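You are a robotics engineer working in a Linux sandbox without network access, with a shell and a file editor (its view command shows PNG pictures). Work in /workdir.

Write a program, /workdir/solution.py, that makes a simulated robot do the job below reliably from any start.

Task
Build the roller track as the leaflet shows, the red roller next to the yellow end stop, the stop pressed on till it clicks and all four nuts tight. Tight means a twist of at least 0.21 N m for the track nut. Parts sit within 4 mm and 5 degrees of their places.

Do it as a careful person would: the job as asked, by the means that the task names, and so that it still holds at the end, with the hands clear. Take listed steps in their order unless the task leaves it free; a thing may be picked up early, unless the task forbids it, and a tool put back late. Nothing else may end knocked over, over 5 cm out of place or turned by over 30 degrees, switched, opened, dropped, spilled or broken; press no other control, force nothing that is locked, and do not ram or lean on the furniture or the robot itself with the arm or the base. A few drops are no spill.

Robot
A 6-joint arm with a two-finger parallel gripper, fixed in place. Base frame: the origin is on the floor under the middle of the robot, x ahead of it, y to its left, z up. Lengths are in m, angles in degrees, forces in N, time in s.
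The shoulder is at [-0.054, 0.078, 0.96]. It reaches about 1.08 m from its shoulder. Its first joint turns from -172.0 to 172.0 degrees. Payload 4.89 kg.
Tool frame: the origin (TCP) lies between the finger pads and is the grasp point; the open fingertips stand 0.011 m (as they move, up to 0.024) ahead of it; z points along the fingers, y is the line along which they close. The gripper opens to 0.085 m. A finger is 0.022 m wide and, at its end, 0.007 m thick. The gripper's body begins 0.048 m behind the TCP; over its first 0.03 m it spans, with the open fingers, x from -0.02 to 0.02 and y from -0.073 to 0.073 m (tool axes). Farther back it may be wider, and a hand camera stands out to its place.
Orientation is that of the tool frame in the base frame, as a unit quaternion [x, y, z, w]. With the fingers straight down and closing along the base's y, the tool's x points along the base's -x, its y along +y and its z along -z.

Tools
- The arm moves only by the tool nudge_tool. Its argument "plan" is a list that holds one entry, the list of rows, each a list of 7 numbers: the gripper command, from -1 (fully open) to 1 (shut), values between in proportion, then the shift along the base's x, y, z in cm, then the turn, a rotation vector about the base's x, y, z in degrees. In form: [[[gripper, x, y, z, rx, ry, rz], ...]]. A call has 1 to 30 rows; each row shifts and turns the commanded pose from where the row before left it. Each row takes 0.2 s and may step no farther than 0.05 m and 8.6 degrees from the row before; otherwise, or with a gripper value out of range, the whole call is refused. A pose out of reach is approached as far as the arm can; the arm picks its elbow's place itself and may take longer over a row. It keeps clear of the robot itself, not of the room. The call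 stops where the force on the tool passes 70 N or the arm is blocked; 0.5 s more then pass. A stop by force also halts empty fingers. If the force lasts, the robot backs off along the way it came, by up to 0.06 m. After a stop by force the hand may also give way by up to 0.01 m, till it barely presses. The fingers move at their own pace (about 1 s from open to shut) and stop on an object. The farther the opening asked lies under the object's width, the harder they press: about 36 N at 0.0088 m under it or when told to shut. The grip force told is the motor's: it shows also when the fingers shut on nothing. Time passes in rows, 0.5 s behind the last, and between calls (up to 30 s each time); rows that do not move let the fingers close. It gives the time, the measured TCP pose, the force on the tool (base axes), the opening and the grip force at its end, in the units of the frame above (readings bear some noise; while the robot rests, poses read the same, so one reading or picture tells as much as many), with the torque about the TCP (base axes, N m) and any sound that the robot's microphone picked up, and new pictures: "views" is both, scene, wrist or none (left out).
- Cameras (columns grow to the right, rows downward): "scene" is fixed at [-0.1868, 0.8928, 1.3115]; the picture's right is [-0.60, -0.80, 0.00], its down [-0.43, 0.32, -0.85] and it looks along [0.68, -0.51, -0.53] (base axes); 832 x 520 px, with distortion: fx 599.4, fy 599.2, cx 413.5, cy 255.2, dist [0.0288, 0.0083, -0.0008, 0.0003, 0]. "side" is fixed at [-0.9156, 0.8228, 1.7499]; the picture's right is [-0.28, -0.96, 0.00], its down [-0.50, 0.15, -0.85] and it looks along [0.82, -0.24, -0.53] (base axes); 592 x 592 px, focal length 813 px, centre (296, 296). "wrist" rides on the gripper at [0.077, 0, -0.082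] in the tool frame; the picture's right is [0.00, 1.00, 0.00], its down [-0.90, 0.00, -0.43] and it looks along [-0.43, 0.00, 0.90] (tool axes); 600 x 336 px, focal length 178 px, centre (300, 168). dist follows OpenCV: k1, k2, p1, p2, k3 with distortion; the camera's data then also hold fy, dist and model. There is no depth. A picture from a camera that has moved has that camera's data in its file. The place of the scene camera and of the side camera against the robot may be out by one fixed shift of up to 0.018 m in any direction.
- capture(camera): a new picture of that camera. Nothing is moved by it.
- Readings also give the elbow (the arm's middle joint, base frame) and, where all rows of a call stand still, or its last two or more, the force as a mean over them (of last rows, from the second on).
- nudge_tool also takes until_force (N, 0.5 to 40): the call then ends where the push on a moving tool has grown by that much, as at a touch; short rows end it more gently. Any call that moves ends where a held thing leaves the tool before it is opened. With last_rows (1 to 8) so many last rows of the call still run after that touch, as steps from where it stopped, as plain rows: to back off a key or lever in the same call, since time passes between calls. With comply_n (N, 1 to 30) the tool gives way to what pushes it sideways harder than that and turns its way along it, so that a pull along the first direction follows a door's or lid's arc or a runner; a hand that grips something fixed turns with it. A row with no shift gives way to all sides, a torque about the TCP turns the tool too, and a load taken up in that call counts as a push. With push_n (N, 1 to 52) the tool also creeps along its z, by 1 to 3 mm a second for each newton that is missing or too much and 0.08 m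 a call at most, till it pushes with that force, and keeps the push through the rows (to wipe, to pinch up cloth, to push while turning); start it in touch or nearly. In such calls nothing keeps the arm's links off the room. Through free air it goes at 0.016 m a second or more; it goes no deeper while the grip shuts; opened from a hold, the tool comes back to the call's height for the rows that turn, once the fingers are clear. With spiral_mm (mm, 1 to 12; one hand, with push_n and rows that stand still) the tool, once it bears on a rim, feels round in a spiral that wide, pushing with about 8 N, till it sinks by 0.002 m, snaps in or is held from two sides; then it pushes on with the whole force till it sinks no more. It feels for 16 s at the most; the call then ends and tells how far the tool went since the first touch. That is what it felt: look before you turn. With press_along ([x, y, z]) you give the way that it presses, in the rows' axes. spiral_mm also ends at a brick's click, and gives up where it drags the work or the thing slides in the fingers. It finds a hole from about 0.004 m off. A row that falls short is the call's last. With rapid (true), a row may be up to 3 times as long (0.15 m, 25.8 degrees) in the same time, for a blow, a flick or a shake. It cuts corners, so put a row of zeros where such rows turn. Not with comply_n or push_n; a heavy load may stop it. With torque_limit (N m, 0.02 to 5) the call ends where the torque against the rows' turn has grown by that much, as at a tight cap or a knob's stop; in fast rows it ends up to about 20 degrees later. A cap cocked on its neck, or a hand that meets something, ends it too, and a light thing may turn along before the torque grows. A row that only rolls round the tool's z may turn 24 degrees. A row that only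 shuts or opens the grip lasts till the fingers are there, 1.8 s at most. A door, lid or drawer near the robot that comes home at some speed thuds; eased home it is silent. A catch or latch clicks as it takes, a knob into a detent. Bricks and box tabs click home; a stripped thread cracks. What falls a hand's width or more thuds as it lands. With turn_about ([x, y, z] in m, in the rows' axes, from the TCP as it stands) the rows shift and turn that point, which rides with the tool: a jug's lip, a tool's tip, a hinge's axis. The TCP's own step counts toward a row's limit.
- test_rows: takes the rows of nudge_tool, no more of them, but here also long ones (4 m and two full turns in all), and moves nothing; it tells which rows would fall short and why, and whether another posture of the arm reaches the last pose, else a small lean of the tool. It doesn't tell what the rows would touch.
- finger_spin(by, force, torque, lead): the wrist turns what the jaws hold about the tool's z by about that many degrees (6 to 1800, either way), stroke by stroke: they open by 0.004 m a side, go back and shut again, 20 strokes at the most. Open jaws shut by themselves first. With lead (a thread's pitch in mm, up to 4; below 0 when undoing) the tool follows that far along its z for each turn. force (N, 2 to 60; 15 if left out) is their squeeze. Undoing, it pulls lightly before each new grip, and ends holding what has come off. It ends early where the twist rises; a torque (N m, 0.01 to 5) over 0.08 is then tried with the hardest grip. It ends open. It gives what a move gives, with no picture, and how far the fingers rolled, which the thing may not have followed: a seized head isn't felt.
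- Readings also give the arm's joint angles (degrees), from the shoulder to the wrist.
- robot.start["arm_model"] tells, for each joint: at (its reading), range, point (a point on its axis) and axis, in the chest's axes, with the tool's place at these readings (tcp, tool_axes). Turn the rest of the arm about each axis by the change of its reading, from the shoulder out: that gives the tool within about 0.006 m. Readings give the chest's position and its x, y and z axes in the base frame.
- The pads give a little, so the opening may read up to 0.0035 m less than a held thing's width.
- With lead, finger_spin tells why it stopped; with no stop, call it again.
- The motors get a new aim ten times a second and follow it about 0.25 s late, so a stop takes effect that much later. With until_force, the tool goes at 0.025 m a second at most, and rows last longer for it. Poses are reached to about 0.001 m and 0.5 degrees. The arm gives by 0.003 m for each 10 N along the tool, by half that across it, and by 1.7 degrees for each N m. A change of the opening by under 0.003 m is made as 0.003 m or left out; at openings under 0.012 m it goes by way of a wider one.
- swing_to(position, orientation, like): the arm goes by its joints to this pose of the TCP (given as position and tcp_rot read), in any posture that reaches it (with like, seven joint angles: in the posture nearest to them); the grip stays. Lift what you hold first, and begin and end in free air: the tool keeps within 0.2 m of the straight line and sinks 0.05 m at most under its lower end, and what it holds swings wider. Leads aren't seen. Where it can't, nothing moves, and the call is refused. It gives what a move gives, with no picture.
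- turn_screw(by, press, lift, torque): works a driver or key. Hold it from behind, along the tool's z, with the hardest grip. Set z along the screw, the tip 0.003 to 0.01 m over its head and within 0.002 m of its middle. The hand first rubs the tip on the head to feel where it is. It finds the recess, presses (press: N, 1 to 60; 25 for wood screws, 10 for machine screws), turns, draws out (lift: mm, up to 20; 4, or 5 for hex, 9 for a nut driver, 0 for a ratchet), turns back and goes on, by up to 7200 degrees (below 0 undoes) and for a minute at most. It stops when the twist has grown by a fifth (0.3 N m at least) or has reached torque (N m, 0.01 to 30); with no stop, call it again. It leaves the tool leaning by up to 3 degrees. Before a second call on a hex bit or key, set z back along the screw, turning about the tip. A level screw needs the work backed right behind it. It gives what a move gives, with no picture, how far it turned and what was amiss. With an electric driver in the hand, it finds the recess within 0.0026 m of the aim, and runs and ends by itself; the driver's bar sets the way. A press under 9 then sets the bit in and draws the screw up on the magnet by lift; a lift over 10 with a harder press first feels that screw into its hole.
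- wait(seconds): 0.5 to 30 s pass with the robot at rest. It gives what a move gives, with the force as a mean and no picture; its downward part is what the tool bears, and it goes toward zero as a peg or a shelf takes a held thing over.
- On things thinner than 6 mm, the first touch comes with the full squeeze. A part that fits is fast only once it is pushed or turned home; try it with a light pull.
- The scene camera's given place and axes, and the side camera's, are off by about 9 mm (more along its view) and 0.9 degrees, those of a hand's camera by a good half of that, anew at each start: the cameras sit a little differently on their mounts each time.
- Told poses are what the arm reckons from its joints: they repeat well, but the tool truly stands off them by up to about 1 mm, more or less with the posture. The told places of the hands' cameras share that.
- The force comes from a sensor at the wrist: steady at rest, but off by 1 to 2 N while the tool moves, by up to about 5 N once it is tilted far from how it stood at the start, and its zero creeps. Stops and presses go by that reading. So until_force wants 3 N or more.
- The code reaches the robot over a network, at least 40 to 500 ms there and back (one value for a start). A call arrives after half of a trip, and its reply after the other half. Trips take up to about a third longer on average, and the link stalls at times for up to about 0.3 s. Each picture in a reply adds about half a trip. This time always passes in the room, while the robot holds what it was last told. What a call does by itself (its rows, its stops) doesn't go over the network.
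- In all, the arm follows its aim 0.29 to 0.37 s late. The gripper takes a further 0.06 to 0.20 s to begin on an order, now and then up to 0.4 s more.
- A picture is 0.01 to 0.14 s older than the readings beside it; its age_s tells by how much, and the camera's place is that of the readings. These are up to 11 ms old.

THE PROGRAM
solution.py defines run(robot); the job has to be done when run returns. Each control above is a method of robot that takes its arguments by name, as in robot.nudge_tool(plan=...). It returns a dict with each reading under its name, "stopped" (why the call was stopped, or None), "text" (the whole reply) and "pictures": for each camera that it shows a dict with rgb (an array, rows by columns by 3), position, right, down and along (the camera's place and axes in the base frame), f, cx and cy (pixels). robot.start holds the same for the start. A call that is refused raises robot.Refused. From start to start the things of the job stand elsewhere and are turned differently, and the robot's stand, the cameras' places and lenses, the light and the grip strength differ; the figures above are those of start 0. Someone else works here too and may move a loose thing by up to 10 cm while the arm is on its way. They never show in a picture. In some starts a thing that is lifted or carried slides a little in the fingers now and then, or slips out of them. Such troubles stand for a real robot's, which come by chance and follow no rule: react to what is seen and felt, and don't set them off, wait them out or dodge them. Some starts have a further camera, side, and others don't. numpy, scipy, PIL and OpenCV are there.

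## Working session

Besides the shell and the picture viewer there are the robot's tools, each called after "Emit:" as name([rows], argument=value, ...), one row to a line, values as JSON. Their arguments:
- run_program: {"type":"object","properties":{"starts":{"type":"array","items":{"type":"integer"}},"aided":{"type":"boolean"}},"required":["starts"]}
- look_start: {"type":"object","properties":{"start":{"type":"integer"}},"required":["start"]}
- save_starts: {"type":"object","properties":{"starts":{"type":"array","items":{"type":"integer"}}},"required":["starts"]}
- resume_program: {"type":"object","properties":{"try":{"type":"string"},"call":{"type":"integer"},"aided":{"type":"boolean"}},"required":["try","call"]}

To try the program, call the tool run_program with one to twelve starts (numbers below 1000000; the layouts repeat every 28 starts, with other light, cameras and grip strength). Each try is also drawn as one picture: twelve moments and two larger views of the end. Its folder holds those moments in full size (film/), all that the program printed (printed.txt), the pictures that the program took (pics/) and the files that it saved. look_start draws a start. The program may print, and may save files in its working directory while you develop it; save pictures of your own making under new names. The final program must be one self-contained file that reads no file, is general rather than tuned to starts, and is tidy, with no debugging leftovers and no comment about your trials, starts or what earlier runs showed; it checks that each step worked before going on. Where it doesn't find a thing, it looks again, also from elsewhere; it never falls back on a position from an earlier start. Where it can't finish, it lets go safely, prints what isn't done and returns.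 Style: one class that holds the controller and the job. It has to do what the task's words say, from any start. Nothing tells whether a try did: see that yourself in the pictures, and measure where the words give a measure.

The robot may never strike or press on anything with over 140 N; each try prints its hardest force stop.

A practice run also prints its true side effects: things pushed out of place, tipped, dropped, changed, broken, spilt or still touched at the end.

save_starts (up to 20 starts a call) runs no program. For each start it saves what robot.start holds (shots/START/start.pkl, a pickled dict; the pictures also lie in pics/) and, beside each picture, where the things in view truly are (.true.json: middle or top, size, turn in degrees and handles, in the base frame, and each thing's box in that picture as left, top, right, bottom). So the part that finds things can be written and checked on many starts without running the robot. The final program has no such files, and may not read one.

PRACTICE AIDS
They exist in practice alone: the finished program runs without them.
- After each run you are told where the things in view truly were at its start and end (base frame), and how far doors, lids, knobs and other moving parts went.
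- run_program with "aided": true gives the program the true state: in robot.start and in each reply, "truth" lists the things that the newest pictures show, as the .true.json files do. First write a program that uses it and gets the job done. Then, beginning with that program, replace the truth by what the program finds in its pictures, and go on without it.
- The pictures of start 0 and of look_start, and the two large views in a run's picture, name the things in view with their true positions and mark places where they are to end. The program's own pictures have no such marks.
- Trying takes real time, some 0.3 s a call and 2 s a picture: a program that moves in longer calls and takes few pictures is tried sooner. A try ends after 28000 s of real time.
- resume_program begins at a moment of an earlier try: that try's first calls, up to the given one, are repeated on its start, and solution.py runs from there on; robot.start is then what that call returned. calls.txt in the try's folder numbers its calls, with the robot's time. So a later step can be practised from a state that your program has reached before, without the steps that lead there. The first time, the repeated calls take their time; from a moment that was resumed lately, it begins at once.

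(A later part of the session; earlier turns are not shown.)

```bash
cd /workdir && cat final.sh && cat src/a_model.py && cat src/c_arm.py
```

```text
cd /workdir; cat src/a_model.py src/b_vision.py src/c_arm.py src/d_job.py > solution.py; python -m py_compile solution.py && wc -l solution.py && md5sum solution.py
"""Build the roller track: rails, rollers, keeper bars, nuts and end stop.

Lengths are in mm and angles in degrees. A pose is a 4 x 4 matrix in the base frame. The bed's
frame lies on the table under its middle, x along the arrow. A part's frame lies in its middle,
x along its length and z up as it is built in; the fingers close along its y.
"""
from contextlib import suppress
from itertools import product
from types import SimpleNamespace

import cv2
import numpy as np
from numpy.linalg import inv, norm
from scipy.optimize import least_squares
from scipy.spatial import KDTree
from scipy.spatial.transform import Rotation

X, Y, Z = np.eye(3)
DOWN = np.diag([-1.0, 1.0, -1.0, 1.0])
COLOURS = ("grey", "yellow", "blue", "red", "white", "steel", "black")
BED_RGB = np.array([112.0, 114.0, 128.0])
ARROW = np.array([(-60, -8), (18, -8), (18, -23), (61, 0), (18, 23), (18, 8), (-60, 8)], float)
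STUD_X, STUD_Y, STUD_TOP = 136, 88, 58
PEG_X, PEG_Y, PEG_TOP = 141, 26, 30
TRIES = 12
FLIP = 55
SLOTS = 43 * (np.arange(6) - 2.5)


def pose(point=(0, 0, 0), yaw=0, pitch=0, roll=0):
    matrix = np.eye(4)
    matrix[:3, :3] = Rotation.from_euler("ZYX", [yaw, pitch, roll], degrees=True).as_matrix()
    matrix[:3, 3] = point
    return matrix


def twist(step):
    """The pose made of a shift and a rotation vector."""
    matrix = np.eye(4)
    matrix[:3, :3] = Rotation.from_rotvec(step[3:], degrees=True).as_matrix()
    matrix[:3, 3] = step[:3]
    return matrix


def apply(matrix, points):
    return np.asarray(points, float) @ matrix[:3, :3].T + matrix[:3, 3]


def turn_between(start, end):
    return Rotation.from_matrix(end[:3, :3] @ start[:3, :3].T).as_rotvec(degrees=True)


def blend(start, end, share):
    place = twist(np.r_[0, 0, 0, share * turn_between(start, end)]) @ start
    place[:3, 3] = (start + share * (end - start))[:3, 3]
    return place


def bearing(vector):
    return np.degrees(np.arctan2(vector[1], vector[0]))


def toward(angle):
    return np.array([np.cos(np.radians(angle)), np.sin(np.radians(angle)), 0.0])


def wrap(angle):
    return (angle + 180) % 360 - 180


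def ramp(value, zero, one):
    return np.clip((value - zero) / (one - zero), 0, 1)


def ranked(finds):
    """Finds, each of which begins with its score, the best first."""
    return sorted(finds, key=lambda find: -find[0])


def fingertip(opening):
    """How far the fingertips stand ahead of the TCP; they swing on 57 mm links."""
    return np.sqrt(57.15 ** 2 - (opening / 2 - 5.7) ** 2) - 32.7


def corners(low, high):
    return np.array(list(product(*zip(low, high))), float)


def edge_rows(points, first, second, first_width, second_width, colour):
    """Points on an edge, each with the normals and the widths of the two faces that meet there."""
    rows = np.zeros((len(points), 12))
    rows[:, :3], rows[:, 3:6], rows[:, 6:9] = points, first, second
    rows[:, 9:] = first_width, second_width, COLOURS.index(colour)
    return rows


def line_edge(start, end, *faces):
    count = int(max(4, norm(np.subtract(end, start)) / 7))
    return edge_rows(np.linspace(start, end, count + 2)[1:-1], *faces)


def ring_edge(centre, axis, radius, face, depth, colour, hole=False):
    """Points on a circle between a flat face and a round one, which have the given widths."""
    angles = np.linspace(0, 2 * np.pi, 12 if hole else 24, endpoint=False)[:, None]
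    radial = np.cos(angles) * Y + np.sin(angles) * np.cross(axis, Y)
    return edge_rows(centre + radius * radial, axis, -radial if hole else radial,
                     face, depth, colour)


def box_edges(size, colour, centre=(0, 0, 0)):
    axes, rows = np.eye(3), []
    for k, a, b in product(range(3), (-1, 1), (-1, 1)):
        i, j = (k + 1) % 3, (k + 2) % 3
        middle = centre + (a * axes[i] + b * axes[j]) * size / 2
        half = axes[k] * size / 2
        rows.append(line_edge(middle - half, middle + half, a * axes[i], b * axes[j],
                              size[j], size[i], colour))
    return np.vstack(rows)


def make_shapes():
    """For each kind of part: its size, colour and edges; the ways it can rest, each as the height
    of its middle, its pitch and its roll; and if it is round, its axis and its barrel's ends."""
    shapes = {}

    def add(kind, size, colour, edges, rests, axis=None, barrel=None):
        shapes[kind] = SimpleNamespace(size=np.array(size, float), colour=colour, rests=rests,
                                       edges=np.vstack(edges), axis=axis, barrel=barrel)

    def holes(height, colour):
        return [ring_edge((x, 0, height), Z, 3.6, 6, 0, colour, True) for x in (-STUD_X, STUD_X)]

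    arrow = []
    for start, end in zip(ARROW, np.roll(ARROW, -1, axis=0)):
        outward = toward(bearing(end - start) - 90)
        arrow.append(line_edge([*start, 8], [*end, 8], Z, outward, 16, 0, "yellow"))
    add("bed", (310, 200, 16), "grey", [box_edges((310, 200, 8), "grey", 4 * Z), *arrow], [])

    rail = box_edges((300, 20, 30), "blue")
    in_slot = (abs(rail[:, :1] - SLOTS).min(axis=1) < 8) & (rail[:, 2] > 14)
    lips = []
    for x, side in product(SLOTS, (X, -X)):
        lip, foot = x * X + 6.5 * side + 15 * Z, x * X + 4.5 * side + 13 * Z
        lips += [line_edge(lip - 10 * Y, lip + 10 * Y, side + 0.2 * Z, -side, 30, 0, "blue"),
                 line_edge(foot - 10 * Y, foot + 10 * Y, -side, Z, 8, 0, "blue")]
    add("rail", (300, 20, 30), "blue", [rail[~in_slot], *lips, *holes(15, "blue")],
        [(15, 0, 0), (10, 0, 90)])
    add("bar", (300, 20, 6), "steel", [box_edges((300, 20, 6), "steel"), *holes(3, "steel")],
        [(15, 0, 0)])
    for kind, colour in (("roller", "white"), ("red roller", "red")):
        ends = [ring_edge(77 * axis, axis, 12, 0, 154, colour) for axis in (X, -X)]
        add(kind, (154, 28, 28), colour, ends, [(20, 0, 0)], X, (-75, 75))
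    knob = [ring_edge(8 * Z, Z, 13.6, 13.6, 11, "black"),
            ring_edge(8 * Z, Z, 3.75, 6, 0, "black", True),
            ring_edge(-3 * Z, -Z, 13.6, 13.6, 11, "black")]
    boss = [ring_edge(-8 * Z, -Z, 8, 8, 0, "yellow"),
            ring_edge(-8 * Z, -Z, 4, 6, 0, "yellow", True)]
    add("nut", (27.6, 27.6, 16), "black", knob + boss, [(8, 0, 0)], Z, (-2, 7.5))
    add("stop", (84, 18, 62), "yellow", [box_edges((84, 18, 62), "yellow")],
        [(9, 0, 90), (42, 90, 0), (31, 0, 0)])
    shapes["pin"] = SimpleNamespace(size=np.array([8.0, 8.0, 60.0]), axis=Z)
    return shapes


SHAPES = make_shapes()
STUDS = list(product((-STUD_X, STUD_X), (-STUD_Y, STUD_Y)))
PINS = ([pose((x, y, STUD_TOP - 30)) for x, y in STUDS]
        + [pose((PEG_X, y, PEG_TOP - 30)) for y in (-PEG_Y, PEG_Y)])

# For each kind of part: how many there are; how far under its top and how far from its middle the
# fingertips may take it; and how high over its seat it meets the track, can catch on a stud's
# tip or shoulder, and may be let go.
HANDLING = {
    kind: SimpleNamespace(count=count, depths=depths, offsets=offsets,
                          entry=entry, catches=catches, slack=slack)
    for kind, count, depths, offsets, entry, catches, slack in (
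        ("rail", 2, (18, 12), (0, 25, 50), 50, (50, 37), 4),
        ("roller", 5, (22, 18), (0, 20, 40), 20, (), 4),
        ("red roller", 1, (22, 18), (0, 20, 40), 20, (), 4),
        ("bar", 2, (9.5, 6), (43, 0, 86), 20, (20, 7), 13),
        ("nut", 4, (11, 8), (0,), 14, (), 10),
        ("stop", 1, (19, 12), (0, 18), 22, (22,), 6))}


def distances(points, parts):
    """How far each point is from the nearest of parts, given as (kind, pose); below 0 inside."""
    least = np.full(len(points), np.inf)
    for kind, place in parts:
        shape, local = SHAPES[kind], abs(apply(inv(place), points))
        over = local - shape.size / 2
        if shape.axis is not None:
            radial = norm(local * (1 - shape.axis), axis=1) - shape.size[1] / 2
            over = np.c_[over @ shape.axis, radial]
        least = np.minimum(least, norm(over.clip(0), axis=1) + over.max(1).clip(max=0))
    return least


def gap(points, parts):
    return distances(points, parts).min()


def lattice(box, count):
    """Points on the lines between a box's corners."""
    first, second = np.triu_indices(len(box), 1)
    return np.linspace(box[first], box[second], count).reshape(-1, 3)


def bulk(kind, place):
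    half = SHAPES[kind].size / 2
    return apply(place, lattice(corners(-half, half), 12))


def footing(kind, place):
    """A part's frame as it lies, with z upward and y the way to grip it; and its size in it."""
    shape, up = SHAPES[kind], np.argmax(abs(place[2, :3]))
    along, across = sorted({0, 1, 2} - {up},
                           key=lambda axis: -shape.size[axis] if shape.axis is None else axis == 1)
    frame = place.copy()
    frame[:3, 0], frame[:3, 2] = place[:3, along], place[:3, up] * np.sign(place[2, up])
    frame[:3, 1] = np.cross(frame[:3, 2], frame[:3, 0])
    return frame, shape.size[[along, across, up]]


def unrolled(kind, place):
    """The pose of a round part, turned about its axis till its y lies level."""
    axis = SHAPES[kind].axis
    if axis is None:
        return place
    x, y, z = place[:3, :3] @ axis
    pitch = np.arctan2(-z, np.hypot(x, y)) if axis[0] else np.arctan2(np.hypot(x, y), z)
    return pose(place[:3, 3], bearing((x, y)), np.degrees(pitch))


def clashes(kind, place, others):
    """Whether a part would stick deep in the other parts."""
    half = SHAPES[kind].size / 2
    core = half - half.min()
    return gap(apply(place, lattice(corners(-core, core), 20)), others) < half.min() - 5


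def squared(place, axis):
    """The pose, turned about its own origin till its nearest axis lies along the given one."""
    shares = axis @ place[:3, :3]
    nearest = np.argmax(abs(shares))
    turn = np.cross(place[:3, nearest] * np.sign(shares[nearest]), axis)
    turn *= np.degrees(np.arcsin(min(norm(turn), 1))) / (norm(turn) + 1e-12)
    result = twist(np.r_[0, 0, 0, turn]) @ place
    result[:3, 3] = place[:3, 3]
    return result


def centred(kind, grip):
    """A part's pose in the tool frame, as the flat fingers force it to be."""
    axis = SHAPES[kind].axis
    if axis is None:
        result = squared(grip, Y)
    else:
        x, _, z = grip[:3, :3] @ axis
        pitch = 180 + wrap(2 * bearing((x, -z))) / 2 if axis[0] else bearing((z, x))
        result = pose(grip[:3, 3], 0, pitch)
    result[1, 3] = 0
    return result


class RollerTrack:
    """The arm's controller and the job."""

    def __init__(self, robot):
        self.robot = robot
        self.read(robot.start)
        self.aim = self.tool
        self.opening = 85.0
        self.mount, self.gain = np.eye(4), np.ones(3)
        self.bed = self.table = self.table_end = self.room = None
        self.built = [("bed", np.eye(4))]
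        self.loose, self.bumps = [], []
        self.surveys = 0
        self.held, self.clicked = None, False
        self.links = self.measure_links(robot.start)

    # ---- The arm ----

    @staticmethod
    def measure_links(start):
        model = start["arm_model"]
        points = 1000 * (np.array(model["point"]) + start["chest position"])
        tcp = 1000 * (np.array(model["tcp"]) + start["chest position"])
        axis, fingers = np.array(model["axis"][1]), np.array(model["axis"][6])
        flat = points - np.outer(points @ axis, axis)
        tool = (tcp - points[5]) @ fingers
        wrist = tcp - tool * fingers
        return SimpleNamespace(
            shoulder=np.r_[points[0, :2], points[1, 2]], tool=tool,
            arm=norm(flat[3] - flat[1]) + norm(flat[4] - flat[3]),
            aside=(wrist - points[0]) @ axis, wrist=norm(wrist - wrist @ axis * axis - flat[4]))

    def wrist_joints(self, place):
        """For a tool pose: the wrist's joints and the forearm's end; the first joint's angle."""
        links, fingers = self.links, place[:3, 2]
        wrist = place[:3, 3] - links.tool * fingers
        way = (wrist - links.shoulder)[:2]
        first = bearing(way) - np.degrees(np.arcsin(links.aside / max(norm(way), 200)))
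        aside = toward(first + 90)
        inner = wrist - links.wrist * np.cross(fingers, aside) / norm(np.cross(fingers, aside))
        return np.array([wrist, inner, inner - links.aside * aside]), first

    def posture(self, place):
        """For a tool pose: how much farther the arm could stretch, its first and its last joint."""
        (wrist, inner, forearm), first = self.wrist_joints(place)
        back, out = place[:3, 0], wrist - inner
        spare = self.links.arm - norm(forearm - self.links.shoulder)
        return spare, first, bearing((-back @ out, np.cross(back, out) @ place[:3, 2]))

    def reaches(self, place, spare=6):
        stretch, _, last = self.posture(place)
        return stretch > spare and abs(last) < 168

    def outward(self, point):
        return bearing(point - self.links.shoulder)

    def within_reach(self, place, spare=6):
        """The pose, drawn toward the robot as far as is needed to reach it."""
        for _ in range(6):
            lack = max(0, spare - self.posture(place)[0])
            place = shifted(place, -lack * toward(self.outward(place[:3, 3])))
        return place

    def read(self, reply):
        self.reply = reply
        self.tool = pose(np.multiply(reply["position"], 1000))
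        self.tool[:3, :3] = Rotation.from_quat(reply["tcp_rot"]).as_matrix()
        self.width = 1000 * reply["width"]
        self.force = np.array(reply.get("mean force", reply["wrist_force"]))

    def send(self, path, rest=0, **options):
        """One call through a list of poses. Tells whether all of it ran."""
        rows, last = [], self.aim
        for place in [*path, *[path[-1]] * rest]:
            row = [1 - self.opening / 42.5, *(place - last)[:3, 3] / 10, *turn_between(last, place)]
            rows.append([round(float(value), 5) for value in row])
            last = place
        self.read(self.robot.nudge_tool(plan=[rows], **options))
        self.aim = last
        self.clicked |= "heard: snap" in self.reply["text"]
        if self.held and self.width < self.held.width:
            self.held, self.aim = None, self.tool
            raise RuntimeError("it slipped out of the fingers")
        return not self.reply["stopped"] and "out of reach" not in self.reply["text"]

    def line_to(self, goal, step):
        """Poses on the straight way to the goal, turning the way that the last joint allows."""
        start = self.aim
        (_, first, last), (_, new_first, new_last) = self.posture(start), self.posture(goal)
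        swing = wrap(new_first - first) - (new_last - last)
        swing += wrap(bearing(goal[:3, 1]) - bearing(start[:3, 1]) - swing)
        lean = turn_between(start, pose(yaw=-swing) @ goal)
        way = (goal - start)[:3, 3]
        count = int(max(norm(way) / step, np.hypot(swing, norm(lean)) / 8)) + 1
        path = []
        for share in np.arange(1, count + 1) / count:
            place = pose(yaw=share * swing) @ twist(np.r_[0, 0, 0, share * lean]) @ start
            place[:3, 3] = start[:3, 3] + share * way
            path.append(place)
        return path

    def move(self, goal, rest=0, **options):
        """Move through free air, bending the way inward where it would leave the arm's reach.
        Where the arm meets something, it backs off and keeps the place in mind."""
        start = self.aim
        for _ in range(2):
            path, last = [], self.aim
            for place in self.line_to(goal, 28 if self.held else 42):
                place = self.within_reach(place, 2)
                count = int(norm((place - last)[:3, 3]) / 48) + 1
                path += [blend(last, place, (index + 1) / count) for index in range(count)]
                last = place
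            while len(path) > 27 and self.send(path[:27]):
                path = path[27:]
            if len(path) <= 27 and self.send(path, rest, **options):
                return
            self.aim = self.tool
            if self.reply["stopped"]:
                self.bumps += [("pin", pose(joint)) for joint in self.wrist_joints(self.tool)[0]]
                self.send(self.line_to(start, 15)[:4])
                self.aim = self.tool
                raise RuntimeError("the arm met something on its way")
        raise RuntimeError("the arm did not get where it was sent")

    def settle(self, goal):
        """Move to a pose exactly, correcting by the readings."""
        for _ in range(4):
            self.move(goal, 2)
            self.aim = blend(self.aim, self.tool, 0.6)
            if norm((self.tool - goal)[:2, 3]) + 2 * norm(turn_between(self.tool, goal)) < 1.3:
                break

    def feel(self, goal, force=4, step=5, **options):
        """Move slowly and straight until something pushes back. Tells whether something did."""
        start, path = self.aim, self.line_to(goal, step)
        for first in range(0, len(path), 28):
            if not self.send(path[first:first + 28], until_force=force, **options):
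                way = (goal - start)[:3, 3]
                share = np.clip((self.tool - start)[:3, 3] @ way / (way @ way + 1e-9), 0, 1)
                self.aim = blend(start, goal, share)
                return True
        return False

    def wiggle(self, size, rise=-1.4):
        """Sweep the hand to and fro by a hair as it sinks or rises, so that a hole finds its stud
        or comes free of it."""
        sweep = [(0, 1.5), (0, -1.5), (0.9, -1.5), (0.9, 1.5), (-0.9, 1.5), (-0.9, -1.5), (0, 0)]
        offsets = np.c_[size * np.repeat(sweep, 2, axis=0), np.linspace(0, rise, 15)[1:]]
        self.send([shifted(self.aim, self.bed[:3, :3] @ offset) for offset in offsets])

    def touch(self, point):
        """Set the shut fingertips down on a point. Tells how much higher they met something."""
        goal = hand(point + fingertip(0) * Z, bearing(-self.aim[:3, 0]))
        self.move(shifted(self.aim, max(0, (goal - self.aim)[2, 3] + 45) * Z))
        if self.opening:
            self.grip(0)
        self.settle(shifted(goal, 25 * Z))
        self.feel(shifted(goal, -5 * Z), 4, 3)
        return (self.tool - goal)[2, 3]

    def grip(self, opening, **options):
        self.opening = float(np.clip(opening, 0, 85))
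        self.send([self.aim], 1, **options)

    def rise(self, height):
        """Go straight up till the TCP is at least that high over the table."""
        lift = self.table[2, 3] + height - self.aim[2, 3]
        if lift > 1:
            self.move(self.within_reach(shifted(self.aim, lift * Z)))

    # ---- Looking ----

    def view(self):
        """The hand camera's picture of the last call."""
        return make_view(self.reply["pictures"]["wrist"], self.mount, self.gain,
                         self.tool, self.width)

    def look(self, goal=None):
        self.move(self.aim if goal is None else goal, 3, views="wrist")
        if goal is not None:
            self.aim = blend(self.aim, self.tool, 0.8)
        return self.view()

    def viewpoint(self, point, heading, pitch, distance):
        """A tool pose from which the hand camera has a point in its clear field. Where that is
        out of reach, it is swung about the point toward the robot."""
        place = hand((0, 0, 0), heading, pitch)
        place = shifted(place, -apply(place, (-0.2 * X + 0.98 * Z) * distance + (77, 0, -82)))
        for _ in range(16):
            if self.posture(shifted(place, point))[0] < 6:
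                place = twist(np.r_[0, 0, 0, 2.5 * toward(self.outward(point) - 90)]) @ place
        return self.within_reach(shifted(place, point))

    def front(self):
        """The bed's frame, turned so that its y points away from the robot."""
        away = self.bed[:3, 1] @ (self.bed[:3, 3] - self.links.shoulder) > 0
        return self.bed @ pose(yaw=0 if away else 180)

    def find_bed(self):
        """Find the bed roughly, in the first pictures or else by looking round."""
        heights = np.arange(-400, -39, 20) + self.links.shoulder[2]
        finds = [seek_bed(make_view(picture, np.eye(4), 1, self.tool if name == "wrist" else None),
                          heights) for name, picture in self.robot.start["pictures"].items()]
        guesses = [place for place, fit in sorted(finds, key=lambda find: -find[1].quality)
                   if fit.quality > 0.45]
        self.move(self.within_reach(shifted(self.aim, max(0, 1080 - self.aim[2, 3]) * Z)))
        goals = [self.viewpoint(place[:3, 3], self.outward(place[:3, 3]), -10, 420)
                 for place in guesses]
        ahead = self.outward(self.aim[:3, 3])
        goals += [hand(self.links.shoulder + 550 * toward(angle) + 150 * Z, angle, -20)
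                  for angle in np.clip(ahead + np.array([0, -30, -60, -90, 0, 30, 60]), -130, 130)]
        for goal in goals:
            place, fit = seek_bed(self.look(goal), heights)
            if fit.quality > 0.6:
                self.bed = levelled(place, place[2, 3])
                return
        raise RuntimeError("the bed was not found")

    def calibrate(self):
        """Look at the bed from several sides to learn its pose and the camera's own."""
        for _ in range(3):
            shots = []
            for turn, pitch, distance in ((0, -10, 330), (0, -35, 300), (80, -20, 260),
                                          (80, 15, 250), (0, 0, 240), (-80, 15, 250),
                                          (-80, -20, 260)):
                heading = bearing(self.front()[:3, 1]) + turn
                view = self.look(self.viewpoint(self.bed[:3, 3], heading, pitch, distance))
                place, fit = seek_bed(view, self.bed[2, 3] + np.array([-20, 0, 20]))
                if fit.quality > 0.6:
                    self.bed = levelled(place, place[2, 3])
                    if not shots:
                        self.balance(view)
                    shots += fit.outlines
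            if len(shots) >= 5:
                mount, bed, miss = solve_mount(shots, self.bed)
                if miss < 0.55:
                    self.mount, self.bed = mount, bed
                    self.table = self.front()
                    return
        raise RuntimeError("the bed was not seen well enough to measure it")

    def balance(self, view):
        """Set the camera's colour gains by the bed's grey."""
        grid = np.mgrid[-120:121:10, -70:71:10, 8:9].reshape(3, -1).T
        where = cells(view, project(view, apply(self.bed, grid[abs(grid[:, 1]) > 30])))
        self.gain = self.gain * BED_RGB / np.median(view.rgb[where][~view.hidden[where]], axis=0)
```

```bash
cd /workdir && sed -n 1,400p src/d_job.py
```

```text
    # ---- What lies where ----

    def assembly(self):
        return [(kind, self.bed @ place) for kind, place in self.built]

    def in_hand(self):
        return [(self.held.kind, self.tool @ self.held.grip)] if self.held else []

    def others(self, part=None):
        """All that is known to lie about, but for one loose part."""
        return self.assembly() + [other for other in self.loose if other is not part]

    def obstacles(self, part=None):
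        return self.others(part) + [("pin", self.bed @ pin) for pin in PINS] + self.bumps

    def missing(self, kind):
        return HANDLING[kind].count - sum(name == kind for name, _ in self.others())

    def loose_parts(self, kind):
        parts = [part for part in self.loose if part[0] == kind]
        if not parts:
            raise RuntimeError(f"no loose {kind} is in sight")
        return parts

    def track(self, views, wide=(15, 15, 1, 0.05, 0.05, 6), fresh=()):
        """Update the bed's pose from pictures. Rollers roll in their slots and only hide things."""
        bed = levelled(self.bed, self.table[2, 3])
        firm = [(kind, bed @ place) for kind, place in self.built if "roller" not in kind]
        others = [part for part in self.assembly() if "roller" in part[0]]
        others += [*fresh, *self.in_hand(), *self.loose]
        fit = best_fit(views, firm, bed, [(2, 2, 0.5, 0.05, 0.05, 0.7), wide], others)
        if fit.quality < 0.38:
            raise RuntimeError("the track is not where it was seen")
        place = fit.motion @ bed
        self.bed = levelled(place, place[2, 3])
        if len(self.built) in (2, 3):
            self.gauge(views, others)

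    def gauge(self, views, others):
        """Rails have play on their studs: measure the plate by itself, and each rail against it."""
        parts = self.assembly()
        fits = [register(views, [part], part[1], (1.5, 1.5, 0.1, 0.02, 0.02, 0.5),
                         others + [other for other in parts if other is not part])
                for part in parts]
        if fits[0].quality > 0.5:
            place = fits[0].motion @ self.bed
            self.bed = levelled(place, place[2, 3])
            for index, ((kind, place), fit) in enumerate(zip(parts, fits)):
                if index and fit.quality > 0.5:
                    self.built[index] = kind, levelled(inv(self.bed) @ fit.motion @ place, 23)

    def on_table(self, points):
        """Which points lie over the table. At its back, where the leaflet stands, they have to be
        next to bare table."""
        aside, behind, _ = np.moveaxis(apply(inv(self.table), points), -1, 0)
        bare = KDTree(self.room[0][self.room[1] > 6, :2])
        near = bare.query(points[..., :2], distance_upper_bound=32)[0] < np.inf
        return (abs(aside) < self.table_end - 12) & (behind > -310) & (behind < 125 + 65 * near)

    def survey(self, seats=()):
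        """Look over the whole table for the track, the loose parts and the room between them;
        and again from nearer and from aside if a part is missing. It may also have dropped into
        one of the given seats."""
        self.rise(150)
        self.opening, self.surveys = 12, self.surveys + 1
        views, frames = [], []
        for step, stagger, turn, distance in ((200, 0, 0, 420),
                                              (150, 90, 20 + 15 * (self.surveys % 4), 290)):
            if apply(inv(self.table), self.tool[:3, 3])[0] > 0:
                step = -step
            for index in range(5):
                pitch, side = ((-22, 1), (5, -1))[(index + self.surveys) % 2]
                frames.append(self.table @ pose(((index - 2) * step, -60 - side * stagger, 0)))
                heading = bearing(self.table[:3, 1]) + side * turn
                views.append(self.look(self.viewpoint(frames[-1][:3, 3], heading, pitch, distance)))
            self.take_stock(views, frames, seats)
            if not any(map(self.missing, HANDLING)):
                break
        if self.missing("nut"):
            self.hunt(views)

    def take_stock(self, views, frames, seats):
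        self.room = bare_table(views, self.table)
        if self.table_end is None:
            self.table, self.table_end = table_frame(*self.room, self.table)
        with suppress(RuntimeError):
            self.track(views[1:4], (110, 110, 1, 0.05, 0.05, 30))
        known, self.loose = self.loose, []
        for part in known + [(kind, self.bed @ seat) for kind, seat in seats]:
            others = self.assembly() + [other for other in known
                                        if norm((other[1] - part[1])[:3, 3]) > 10]
            self.accept(part[0], [fit_resting(views, *part, others)], 0.6)
        for fallen, kind in product((False, True), HANDLING):
            if not self.missing(kind) or (fallen and kind == "nut"):
                continue
            rests = SHAPES[kind].rests[:None if fallen or kind == "stop" else 1]
            finds, others = [], self.others()
            for rest in rests:
                found = [(*guess, view.camera[:3, 3]) for view, frame in zip(views, frames)
                         for guess in guesses(view, kind, rest, frame, others, self.on_table)]
                for _, place, eye in distinct(kind, found)[:5 + self.missing(kind)]:
                    if fallen:
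                        finds.append(fit_fallen(views, kind, place, eye, others))
                    elif not clashes(kind, place, others):
                        finds.append(fit_resting(views, kind, place, others))
            self.accept(kind, finds, 0.45 if fallen else 0.58)

    def hunt(self, views):
        """Look closely at the places to which a missing nut may have tumbled."""
        others = self.others()
        finds = [fit_tumbled(views, point, others)
                 for point in nut_spots(views, self.table, others, self.on_table)]
        on_plate = [fit_tumbled(views, apply(self.bed, (x, y, 22)), others)
                    for x, y in product((-138, 138), range(-60, 61, 20))]
        finds += [find for find in on_plate if find[1][2, 2] < 0.4]
        finds = [(quality, place) for quality, place in finds
                 if quality > 0.25 and self.may_lie("nut", pose(place[:3, 3]))]
        for _, place in distinct("nut", finds)[:6]:
            if self.missing("nut"):
                point = place[:3, 3]
                self.rise(150)
                close = [self.look(self.viewpoint(point, self.outward(point) + turn, pitch, 200))
                         for turn, pitch in ((-50, -15), (0, 15), (50, -15))]
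                self.accept("nut", [fit_tumbled(close, point, self.others())], 0.53)

    def may_lie(self, kind, place):
        """Whether a part can be at a pose: over the table and clear of all that is known."""
        lowest = apply(place, SHAPES[kind].edges[:, :3])[:, 2].min() - self.table[2, 3]
        return (lowest > -6 and self.on_table(place[:3, 3])
                and not clashes(kind, place, self.others()))

    def accept(self, kind, finds, least):
        """Count the best finds of a kind as loose parts, as far as such parts are missing."""
        for quality, place in ranked(finds):
            if quality > least and self.missing(kind) and self.may_lie(kind, place):
                self.loose.append((kind, place))

    def sight(self, part, view):
        """Update a loose part's pose from a close picture. Tells how far it was off."""
        kind, place = part
        tumbled = kind == "nut" and place[2, 2] < 0.99
        tilt = 8 if tumbled else 0.2
        spread = 9, 9, 1, tilt, tilt, tilt if kind == "nut" else 600 / SHAPES[kind].size[0]
        fit = register([view], [part], pose(place[:3, 3]), spread, self.others(part))
        if fit.quality < (0.33 if tumbled else 0.45):
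            raise RuntimeError(f"the {kind} is not where it was seen")
        off = norm(bulk(kind, fit.motion @ place) - bulk(*part), axis=1).max()
        place[:] = unrolled(kind, fit.motion @ place)
        return off

    def lies_flat(self, part):
        """Whether a part rests on the table on one of its faces."""
        frame, size = footing(*part)
        return frame[2, 2] > 0.975 and frame[2, 3] - size[2] / 2 < self.table[2, 3] + 4

    def sits_at(self, part, seat, slack):
        """Whether both ends of a part are over their places in a seat, within the slack."""
        kind, place = part
        end = SHAPES[kind].size / 2 * X * (kind != "nut")
        local = inv(self.bed @ seat) @ place
        miss = abs(local[:3, 3]) + abs(abs(local[:3, :3] @ end) - end)
        return norm(miss[:2]) < 5 and miss[2] < slack and local[2, 2] > 0.9

    def check_hold(self, view):
        """Measure how the held part lies between the fingers. Tells whether that could be seen."""
        kind = self.held.kind
        place = self.tool @ centred(kind, self.held.grip)
        frame = self.tool @ DOWN @ pose(-fingertip(self.width) * Z)
        firm = 4 if kind == "nut" else 1
        spreads = [(slide, 0.4, slide / firm, 0.05, turn / firm, 0.2)
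                   for slide, turn in ((0.6, 0.3), (12, 12), (30, 35))]
        fit = best_fit([view], [(kind, place)], frame, spreads[:2], self.assembly())
        if fit.quality < 0.4:
            fit = best_fit([view], [(kind, place)], frame, spreads, self.assembly())
        if fit.quality > 0.33:
            self.held.grip = inv(self.tool) @ fit.motion @ place
        return fit.quality > 0.33

    def verify_hold(self, view):
        """Measure the hold. A part that hangs so that it can't be measured is lifted clear."""
        if not self.check_hold(view) and self.held.kind != "nut":
            self.move(self.within_reach(shifted(self.aim, 60 * Z)))
            raise RuntimeError(f"the {self.held.kind} hangs askew in the fingers")

    # ---- Taking and carrying ----

    def crowding(self, tool, opening, obstacles):
        """A cost for a tool pose: high where it is out of reach, where the gripper comes near
        things, and where the wrist does or stands out over the table's ends."""
        if not (self.reaches(tool) and self.reaches(shifted(tool, 60 * Z), 2)):
            return np.inf
        points, joints = apply(tool, gripper_points(opening)), self.wrist_joints(tool)[0]
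        near = [part for part in obstacles if gap(tool[None, :3, 3], [part]) < 200]
        _, behind, height = apply(inv(self.table), points).T
        leaflet = (135 + 0.5 * height - behind).min()
        clear = min(gap(points, near), height.min() + 3)
        aside, _, level = apply(inv(self.table), joints).T
        wrist = min(gap(joints, obstacles), level.min(), self.table_end - abs(aside).max()) - 70
        return (2 * max(0, 3 - clear) + 10 * max(0, -clear)
                + 0.1 * max(0, -leaflet) + 0.5 * max(0, -wrist))

    def grasp_for(self, part, flip=False):
        """The best way to take a part: its cost, the tool pose, the opening and the width to grip.
        A grasp for a flip comes in aslant, from the side that is to come up."""
        kind, place = part
        handling, obstacles = HANDLING[kind], self.obstacles(part)
        frame, (length, width, tall) = footing(kind, place)
        yaws, plays, options = (0, 180), (18, 12, 8) if width > 40 else (12, 8), []
        if kind == "nut" and (not flip or place[2, 2] < -0.7):
            frame = pose(place[:3, 3], bearing(place[:3, 2]))
            yaws = range(0, 360, 20) if abs(place[2, 2]) > 0.9 else (0, 180, 15, 195, -15, 165)
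            tall, plays = 16, plays if self.lies_flat(part) else (18, 12, 8)
        outlying = 0.3 * max(0, abs(apply(inv(self.table), place[:3, 3])[0]) - 330)
        if flip and kind == "rail":
            frame, yaws = frame @ pose(yaw=bearing(place[:3, 2] @ frame[:3, :3])), (0,)
            width, plays, options = 34, (2,), [(outlying, (11.5, 0, 0), FLIP)]
        elif flip:
            if abs(place[2, 0]) > 0.7:
                yaws = (bearing(place[:3, 2] @ frame[:3, :3]),)
            point = max(length / 2 - 26, -4), 0, max(tall / 2 - 24, 11 - tall / 2)
            options = [(outlying, point, FLIP)]
        else:
            floor = self.table[2, 3] + (0.5 if tall < 10 else 4)
            for depth, back, lean in product(handling.depths, handling.offsets, range(0, 29, 7)):
                lowest = floor + 11 * np.sin(np.radians(lean))
                cost = (0.3 * lean + 4.5 * handling.offsets.index(back)
                        + 0.4 * (handling.depths[0] - depth))
                options.append((cost, (-back, 0, tall / 2 - depth, lowest), -lean))
        best = np.inf, None, None
        for yaw, (cost, point, pitch), play in product(yaws, options, plays):
            tool = frame @ pose(yaw=yaw) @ hand(point[:3], 0, pitch)
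            lift = max(0, point[3] - tool[2, 3]) if len(point) > 3 else 0
            tool = shifted(tool, lift * Z) @ pose(-fingertip(width) * Z)
            cost += 0.01 * abs(self.posture(tool)[2]) + 0.15 * (18 - play) + 0.5 * lift
            if cost < best[0]:
                cost += self.crowding(tool, width + play, obstacles)
                best = min(best, (cost, tool, min(width + play, 85)), key=lambda grasp: grasp[0])
        return (*best, width)

    def travel(self, goal, verify=False):
        """Go to a pose from above. A long part is turned over the table's front, where nothing
        tall stands; if asked, its hold is verified before it swings."""
        tops = [bulk(*part)[:, 2].max() for part in self.others()]
        lowest = bulk(*self.in_hand()[0])[:, 2].min() if self.held else self.tool[2, 3] - 35
        level = max(self.table[2, 3] + STUD_TOP, *tops) + 18 + self.tool[2, 3] - lowest
        self.rise(level - self.table[2, 3])
        above = shifted(goal, max(0, (self.aim[2, 3] if self.held else level) - goal[2, 3]) * Z)
        if self.held and SHAPES[self.held.kind].size[0] > 100:
            self.move(self.drawn_back(self.aim))
            if verify and self.held.kind in ("rail", "bar"):
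                self.verify_hold(self.look())
            self.move(self.drawn_back(above))
        self.move(self.within_reach(above))

    def drawn_back(self, tool):
        behind = apply(inv(self.table), (tool @ self.held.grip)[:3, 3])[1] + 30
        return self.within_reach(shifted(tool, -max(0, behind) * self.table[:3, 1]))

    def draw_out(self, part):
        """Slide a part that is hemmed in toward bare table, with the shut fingertips on its top."""
        kind, place = part
        top = place[:3, 3] + footing(kind, place)[1][2] / 2 * Z

        def roughness(way):
            return sum(self.overhang(kind, shifted(place, share * way), part)
                       for share in (0.2, 0.4, 0.7, 1)) - 20 * self.on_table(top + 2 * way)

        way = min((45 * toward(angle) for angle in range(0, 360, 15)), key=roughness)
        tool = min((hand(top + fingertip(0) * Z, heading) for heading in range(0, 360, 20)),
                   key=lambda tool: abs(self.posture(tool)[2]) / 100 + sum(
                       self.crowding(shifted(tool, share * way), 0, self.obstacles(part))
                       for share in (0, 0.5, 1)))
        self.travel(shifted(tool, 45 * Z))
        self.touch(top)
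        self.send(self.line_to(shifted(self.aim, way), 4), push_n=10)
        self.aim = self.tool

    def take(self, part, flip=False):
        """Pick a loose part up, looking at it closely first."""
        kind, place = part
        askew, off = kind == "nut" and not self.lies_flat(part), np.inf
        for turn in range(4):
            cost, tool, opening, width = self.grasp_for(part, flip)
            if cost > 60 or sum(gap(bulk(*part), [bump]) < 20 for bump in self.bumps) > 3:
                self.bumps = []
                if not self.on_track(part):
                    self.draw_out(part)
                raise RuntimeError(f"the gripper can't get at the {kind}")
            top = bulk(*part)[:, 2].max() - apply(tool, fingertip(width) * Z)[2]
            self.opening = opening
            above = hand(tool[:3, 3], bearing(tool[:3, 1]) - 90) if flip else tool
            above = self.within_reach(shifted(above, (top + 45) * Z))
            if off < (5 if askew else 1.5) and norm(turn_between(self.aim, above)) < 25:
                break
            if not turn or norm(turn_between(self.aim, above)) > 10:
                self.travel(above)
            off = self.sight(part, self.look(above))
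        if flip:
            self.move(shifted(tool, (top + 45) * Z))
        self.move(shifted(tool, (top + 12) * Z))
        if self.feel(tool, 6, 6):
            if self.tool[2, 3] - tool[2, 3] > 3.5:
                tips = apply(self.tool, [(0, side * (opening / 2 + 3.5), fingertip(opening))
                                         for side in (-1, 1)])
                self.bumps += [("pin", pose(tip - 30 * Z)) for tip in tips]
                raise RuntimeError(f"something is in the way to the {kind}")
            self.move(shifted(self.aim, 0.7 * Z))
        self.grip(0)
        if not (13 < self.width < 35 if askew else abs(self.width - width) < 2.5):
            raise RuntimeError(f"the fingers did not shut on the {kind}")
        self.loose, self.bumps = [other for other in self.loose if other is not part], []
        grip = inv(self.tool) @ (pose(place[:3, 3]) if askew else place)
        self.held = SimpleNamespace(kind=kind, grip=centred(kind, grip), askew=askew,
                                    opening=opening, width=13 if askew else self.width - 4)
        self.held.home = self.tool @ self.held.grip
        self.move(shifted(self.aim, 25 * Z))

    def nearest(self, kind):
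        """The loose part of a kind that is best to take next; one on the track comes first."""
        def cost(part):
            return (min(self.grasp_for(part)[0], 100) + 0.05 * gap(bulk(*part), [("bed", self.bed)])
                    - 50 * self.on_track(part))

        return min(self.loose_parts(kind), key=cost)

    def on_track(self, part):
        points = apply(inv(self.bed), bulk(*part))
        return bool(((abs(points[:, :2]) < (155, 100)).all(1) & (points[:, 2] > 7)).any())

    def let_go(self):
        """Open the fingers and draw them off the part."""
        opening, self.held = self.held.opening, None
        self.grip(opening)
        self.move(shifted(self.aim, -25 * self.aim[:3, 2]))

    def free_spots(self, avoid):
        """Places on the table's front half with room for the held part and for the hand, each
        with a cost."""
        points, room = self.room
        need = min(norm(SHAPES[self.held.kind].size) / 2 + 20, 70)
        local = apply(inv(self.table), points)
        reach = norm((points - self.links.shoulder)[:, :2], axis=1)
        keep = (room > need / 2) & (local[:, 1] < -20) & (reach > 400) & (reach < 850)
        points, room = points[keep], room[keep]
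        if not len(points):
            raise RuntimeError(f"there is no room to put the {self.held.kind} down")
        track = distances(points, [("bed", self.bed), *avoid])
        room = np.min([room, track - 15, distances(points, self.loose)], axis=0)
        costs = (0.02 * norm(points - self.tool[:3, 3], axis=1) - np.minimum(room, need)
                 - 0.3 * np.minimum(track, 2 * need)) / 3
        spots = []
        while len(spots) < 4 and costs.min() < np.inf:
            spots.append((costs.min(), points[costs.argmin()]))
            costs[norm(points - spots[-1][1], axis=1) < 70] = np.inf
        return spots

    def set_aside(self, flip=False, avoid=()):
        """Set the held part on a free spot of the table, tipped by a quarter turn if asked, and
        so that it can be tipped further if it has to be."""
        kind, held = self.held.kind, self.held
        tool = inv(footing(kind, held.home)[0]) @ held.home @ inv(held.grip)
        lean = np.degrees(np.arcsin(tool[2, 0]))
        best = np.inf, held.home
        for (cost, spot), turn in product(self.free_spots(avoid), range(-135, 136, 15)):
            place = squared(hand(spot, self.outward(spot) + turn, lean - 90 * flip) @ held.grip, Z)
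            place[:3, 3] = spot + footing(kind, place)[1][2] / 2 * Z
            cost += 0.01 * abs(turn) + self.overhang(kind, place)
            if cost < best[0]:
                cost += self.crowding(place @ inv(held.grip), held.opening, self.obstacles())
            if cost < best[0] and place[2, 2] < 0.7:
                cost += sum(min(self.grasp_for((kind, place @ pose(roll=roll)), True)[0], 25)
                            for roll in ((0, 180) if kind == "stop" else (0,)))
            best = min(best, (cost, place), key=lambda option: option[0])
        part = self.put_down(best[1])
        if held.askew:
            self.loose.pop()
            self.survey()
            return self.nearest(kind)
        return part

    def overhang(self, kind, place, part=None):
        """A cost for a place on the table: high where a part would not lie on bare table."""
        points, room = self.room
        body = bulk(kind, place)
        under = distances(points + (place[2, 3] - self.table[2, 3]) * Z, [(kind, place)]) < 10
        return (room[under] < 1).sum() + max(0, 15 - gap(body, self.others(part)))

    def put_down(self, place):
        """Lower the held part to a pose till it rests, and let go."""
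        kind, held = self.held.kind, self.held
        tool = place @ inv(held.grip)
        self.travel(shifted(tool, 30 * Z))
        self.move(shifted(tool, 16 * Z))
        self.feel(shifted(tool, -60 * Z), 4, 3)
        part = kind, unrolled(kind, self.tool @ held.grip)
        part[1][2, 3] = place[2, 3]
        self.let_go()
        self.loose.append(part)
        return part
```

```bash
cd /workdir && sed -n 400,740p src/d_job.py
```

```text
        return part

    # ---- Turning parts upright ----

    def find_holes(self, part):
        """Look at one narrow face of the stop, and turn its frame so that the holes lie at -z."""
        place, outward = part[1], self.outward(part[1][:3, 3])
        if (2 * Z - toward(outward)) @ place[:3, 2] > 0:
            place[:] = place @ pose(roll=180)
        if abs(place[2, 2]) > 0.7:
            goal = self.viewpoint(place[:3, 3], outward, 0, 230)
        else:
            goal = self.viewpoint(place[:3, 3], bearing(place[:3, 2]), -35, 210)
        self.travel(goal)
        view = self.look(goal)
        self.sight(part, view)
        spots = [(x, 0, -31) for x in (-PEG_Y, PEG_Y, -10, 0, 10)]
        levels = rgb_at(view, apply(place, spots))[:, 0]
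        if levels[:2].mean() > 0.7 * levels[2:].mean():
            place[:] = place @ pose(roll=180)

    def upright(self, kind):
        """A loose part of a kind that lies the right way up; it is tipped over till it does."""
        part = self.nearest(kind)
        for _ in range(8):
            flat, place = self.lies_flat(part), part[1]
            if kind == "stop" and flat and abs(place[2, 1]) < 0.7:
                self.find_holes(part)
            if place[2, 2] > 0.7 and (flat or kind not in ("nut", "stop")):
                return part
            flip = flat and self.grasp_for(part, True)[0] < 12
            self.take(part, flip)
            part = self.set_aside(flip)
        raise RuntimeError(f"the {kind} could not be turned upright")

    # ---- Building in ----

    def hand_over(self, point, heading):
        """The upright tool pose at a point, along a heading or against it, as suits the arm."""
        return min((hand(point, heading + turn) for turn in (0, 180)),
                   key=lambda place: abs(self.posture(place)[2]))

    def tool_for(self, seat, height):
        """The tool pose that has the held part a height over a seat on the bed."""
        return shifted(self.bed @ seat, height * Z) @ inv(self.held.grip)

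    def end_heights(self, seat):
        """How high the held part's ends are over their seat."""
        half = SHAPES[self.held.kind].size[0] * 0.45 * X
        return apply(inv(self.bed @ seat) @ self.tool @ self.held.grip, [half, -half])[:, 2]

    def hover(self, seat, height):
        """Hold the part over its seat, measuring both in one picture."""
        view = self.look(self.tool_for(seat, height))
        self.verify_hold(view)
        self.track([view])

    def insert(self, seat):
        """Bring the held part to a seat and lower it in."""
        kind = self.held.kind
        entry = HANDLING[kind].entry
        seat = min((seat @ pose(yaw=yaw) for yaw in ((0,) if kind == "nut" else (0, 180))),
                   key=lambda seat: abs(self.posture(self.tool_for(seat, 0))[2])
                   + 500 * (not self.reaches(self.tool_for(seat, 60), 2)))
        self.travel(self.tool_for(seat, entry + 30), verify=True)
        self.hover(seat, entry + 30)
        for x, y in ((0, 0), (0, 0), (1, 1), (-1, -1)):
            self.hover(seat, entry + 6)
            aim = seat @ pose((x, y, 0))
            self.settle(self.tool_for(aim, entry + 4))
            if self.lower(aim):
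                return
            self.wiggle(0.8, entry + 6 - min(*self.end_heights(seat), entry))
        raise RuntimeError(f"the {kind} does not go in")

    def lower(self, seat):
        """Lower the held part from just over the track. Tells whether it got down to its seat."""
        handling = HANDLING[self.held.kind]

        def down_to(height, force=4):
            sink = max(0, self.end_heights(seat).mean() - height)
            self.feel(shifted(self.aim, -sink * Z), force, 3)

        def is_under(height):
            self.check_hold(self.look())
            return self.end_heights(seat).max() < max(height, handling.slack)

        if self.held.kind == "nut":
            down_to(6)
            if self.end_heights(seat).mean() > handling.slack:
                self.send([self.aim], 2, push_n=5, spiral_mm=5, press_along=[0, 0, -1])
                self.aim = self.tool
            return self.end_heights(seat).mean() < handling.slack + 1
        for height in handling.catches:
            down_to(height - 2)
            for size in (1, 1.8):
                self.wiggle(size)
                down_to(self.end_heights(seat).mean() - 5)
                if is_under(height - 3):
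                    break
            else:
                return False
        for _ in range(2):
            down_to(-3, 6)
            if is_under(0):
                return True
        return False

    def bed_in(self, seat):
        """Feel that both ends of a bar are down; rub one that is not over the stud's shoulder."""
        for x in (-112, 112):
            for size in (1.2, 1.6, 2, 2.4, 0):
                height = self.touch(apply(self.bed @ seat, (x, 0, 3)))
                if height < 3 or not size:
                    break
                self.wiggle(size)
            if abs(height) > 3:
                raise RuntimeError("the bar does not lie on its rail")

    def tighten(self, seat, tips):
        """Run the nut between the fingertips down its stud, stroke by stroke, and pull it tight."""
        outward, width = self.outward(tips), SHAPES["nut"].size[1]

        def at(turn):
            return hand(tips + fingertip(width) * Z, outward + turn)

        def turn_to(end, opening, **options):
            """Work the fingers, then turn the hand. Tells whether it got to the end."""
            start = wrap(bearing(-self.aim[:3, 0]) - outward)
            turns = np.linspace(start, end, int(abs(end - start) / 24.5) + 2)[1:]
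            self.opening = opening
            if self.send([self.aim, *map(at, turns)], rapid=True, **options):
                return True
            self.aim = self.tool
            return False

        self.grip(38)
        self.move(at(wrap(bearing(-self.aim[:3, 0]) - outward)))
        for _ in range(10):
            tips[2] = max(tips[2] - 2, self.bed[2, 3] + 47)
            turn_to(120, 38)
            free = turn_to(-120, 0, torque_limit=0.2)
            if abs(self.width - width) > 1.5:
                raise RuntimeError("the nut is not on its stud")
            if not free:
                break
        tips[2] = self.bed[2, 3] + 47
        for torque in (0.36, 0.36, 0.36, 0.32, 0.28):
            turn_to(0, 38)
            self.read(self.robot.finger_spin(by=90, torque=torque, lead=1))
            self.aim = self.tool
            if "torque asked" in (self.reply["stopped"] or ""):
                break
        else:
            raise RuntimeError("the nut did not get tight")
        if self.touch(apply(self.bed @ seat, 8 * Z)) > 3.5:
            raise RuntimeError("the nut is not all the way down")

    def press(self, seat):
        """Press the stop down with the shut fingertips till it clicks."""
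        if not -3 < self.touch(apply(self.bed @ seat, 31 * Z)) < HANDLING["stop"].slack:
            raise RuntimeError("the stop is not on its pegs")
        while not self.clicked:
            sunk = (self.tool - self.aim)[2, 3]
            if self.force[2] > 56 or sunk > 30 or not self.send([shifted(self.aim, -2 * Z)], 2):
                self.aim = self.tool
                raise RuntimeError("the stop did not click")

    def confirm(self, kind, seat):
        """See from above that a rail or roller sits in its seat."""
        view = self.look(self.within_reach(shifted(self.aim, 65 * Z)))
        self.track([view], fresh=[(kind, self.bed @ seat)])
        place = self.bed @ seat
        fit = best_fit([view], [(kind, place)], place,
                       [(1, 1, 1, 0.2, 0.2, 0.3), (5, 5, 20, 1, 5, 2)], self.assembly())
        if fit.quality < 0.35 or not self.sits_at((kind, fit.motion @ place), seat, 4.5):
            raise RuntimeError(f"the {kind} does not sit right")

    # ---- Making room ----

    def plan_pull(self):
        """The shift that brings the far studs within reach of the upright tool and meets the
        fewest things; the beds along its way; and the small things that are in that way."""
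        def suffices(pull):
            return all(self.reaches(hand(stud + pull, self.outward(stud)), 14 if pull.any() else 8)
                       for stud in apply(self.bed, [(x, y, 130) for x, y in STUDS]))

        def in_the_way(part, beds):
            now = gap(bulk(*part), [("bed", self.bed)])
            return gap(bulk(*part), beds) < min(now - 4, 16 if part[0] == "nut" else 26)

        plans = []
        for angle in range(-30, 31, 10):
            way, length = toward(bearing(self.front()[:3, 1]) + 180 + angle), 0
            while not suffices(length * way):
                length += 4
            beds = [("bed", shifted(self.bed, share * length * way)) for share in (0.3, 0.6, 1)]
            blockers = [part for part in self.loose if in_the_way(part, beds)]
            small = [part for part in blockers if part[0] in ("nut", "stop")]
            cost = 20 * len(blockers) - 19 * len(small) + length / 50 + abs(angle) / 60
            plans.append((cost, length * way, beds, small))
        return min(plans, key=lambda plan: plan[0])[1:]

    def make_room(self, kind):
        """Take other parts off the track. While it is bare but for its rails, and the arm can't
        reach all studs, clear the way and pull it nearer."""
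        def cost(part):
            return self.grasp_for(part)[0] - 5 * (part[0] == "stop")

        for _ in range(12):
            only_rails = len(self.built) in (2, 3)
            pull, beds, blockers = self.plan_pull() if only_rails else (0 * Z, [], [])
            blockers += [part for part in self.loose
                         if self.on_track(part) and (part[0] != kind or pull.any())]
            if blockers:
                self.take(min(blockers, key=cost))
                self.set_aside(avoid=beds)
            elif pull.any():
                self.pull_bed(pull)
            else:
                return
        raise RuntimeError("the bed could not be drawn within reach")

    def pull_bed(self, pull):
        def grasp(height):
            rail = self.bed @ self.built[1][1]
            point = apply(rail, (height - 3 + fingertip(20)) * Z)
            return self.hand_over(point, bearing(rail[:3, 0]))

        self.opening = 36
        self.travel(grasp(70))
        self.track([self.look(grasp(70))])
        self.move(grasp(28))
        if self.feel(grasp(0), 6, 6):
            raise RuntimeError("something is in the way to the rail")
        self.grip(0)
        before = self.tool
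        self.send(self.line_to(shifted(self.aim, pull), 7), 1)
        self.aim = self.tool
        self.bed = shifted(self.bed, (self.tool - before)[:3, 3] * (1, 1, 0))
        self.grip(36)
        self.track([self.look(shifted(self.aim, 100 * Z))])

    # ---- The job ----

    def steps(self):
        """The leaflet's steps, each as the kind of part and its seat."""
        far = np.sign(self.bed[:3, 1] @ self.table[:3, 1]) * STUD_Y
        return [
            *(("rail", pose((0, y, 23))) for y in (-far, far)),
            *(("roller", pose((x, 0, 32), 90)) for x in SLOTS[:-1]),
            ("red roller", pose((SLOTS[-1], 0, 32), 90)),
            *(("bar", pose((0, y, 41))) for y in (far, -far)),
            *(("nut", pose((*stud, 52), bearing(stud))) for stud in STUDS),
            ("stop", pose((PEG_X, 0, 39), 90))]

    def fit(self, kind, seat):
        """Build one part in. After a mishap it may lie in its seat already."""
        rest = [part for part in self.loose
                if part[0] != kind or not self.sits_at(part, seat, HANDLING[kind].slack)]
        if len(rest) < len(self.loose):
            self.loose, self.opening = rest, 40
            place = self.bed @ seat
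            above = self.hand_over(apply(place, (SHAPES[kind].size[2] / 2 + 40) * Z),
                                   bearing(place[:3, 0]))
            self.travel(above)
            self.track([self.look(above)], fresh=[(kind, place)])
            tips = apply(self.bed @ seat, Z)
        else:
            self.make_room(kind)
            self.take(self.upright(kind))
            self.insert(seat)
            tips = apply(self.tool @ self.held.grip, -3 * Z)
            if kind != "nut":
                self.let_go()
            self.held = None
        if kind == "bar":
            self.bed_in(seat)
        elif kind == "nut":
            self.tighten(seat, tips)
        elif kind == "stop":
            self.press(seat)
        else:
            self.confirm(kind, seat)
        self.built.append((kind, seat))

    def free_the_hand(self):
        """Put back what is held, or else open the fingers off whatever is between them."""
        if self.held:
            self.put_down(self.held.home)
        elif self.opening < self.width - 3:
            self.grip(self.width + 10)

    def attempt(self, kind, seat):
        """Fit a part, looking over the table afresh after each mishap."""
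        for tries in range(TRIES):
            try:
                if tries or not self.surveys:
                    self.free_the_hand()
                    self.survey([(kind, seat)])
                return self.fit(kind, seat)
            except (RuntimeError, self.robot.Refused) as trouble:
                print(f"Fitting a {kind}: {trouble}.")
        raise RuntimeError(f"a {kind} could not be fitted")

    def withdraw(self):
        """Let go of what is held, if need be right below the hand, and lift the hand clear."""
        with suppress(RuntimeError, self.robot.Refused):
            self.free_the_hand()
        with suppress(RuntimeError, self.robot.Refused):
            if self.held:
                self.feel(shifted(self.aim, -300 * Z))
                self.let_go()
        with suppress(RuntimeError, self.robot.Refused):
            if self.table is not None:
                self.rise(200)

    def build(self):
        """Do the whole job, or as much of it as can be done."""
        try:
            self.find_bed()
            self.calibrate()
            for kind, seat in self.steps():
                self.attempt(kind, seat)
        except (RuntimeError, self.robot.Refused) as trouble:
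            left = {kind: handling.count - sum(name == kind for name, _ in self.built)
                    for kind, handling in HANDLING.items()}
            print(f"Not done, as {trouble}. Still to be fitted:",
                  ", ".join(f"{count} x {kind}" for kind, count in left.items() if count))
        finally:
            self.withdraw()


def run(robot):
    RollerTrack(robot).build()
```

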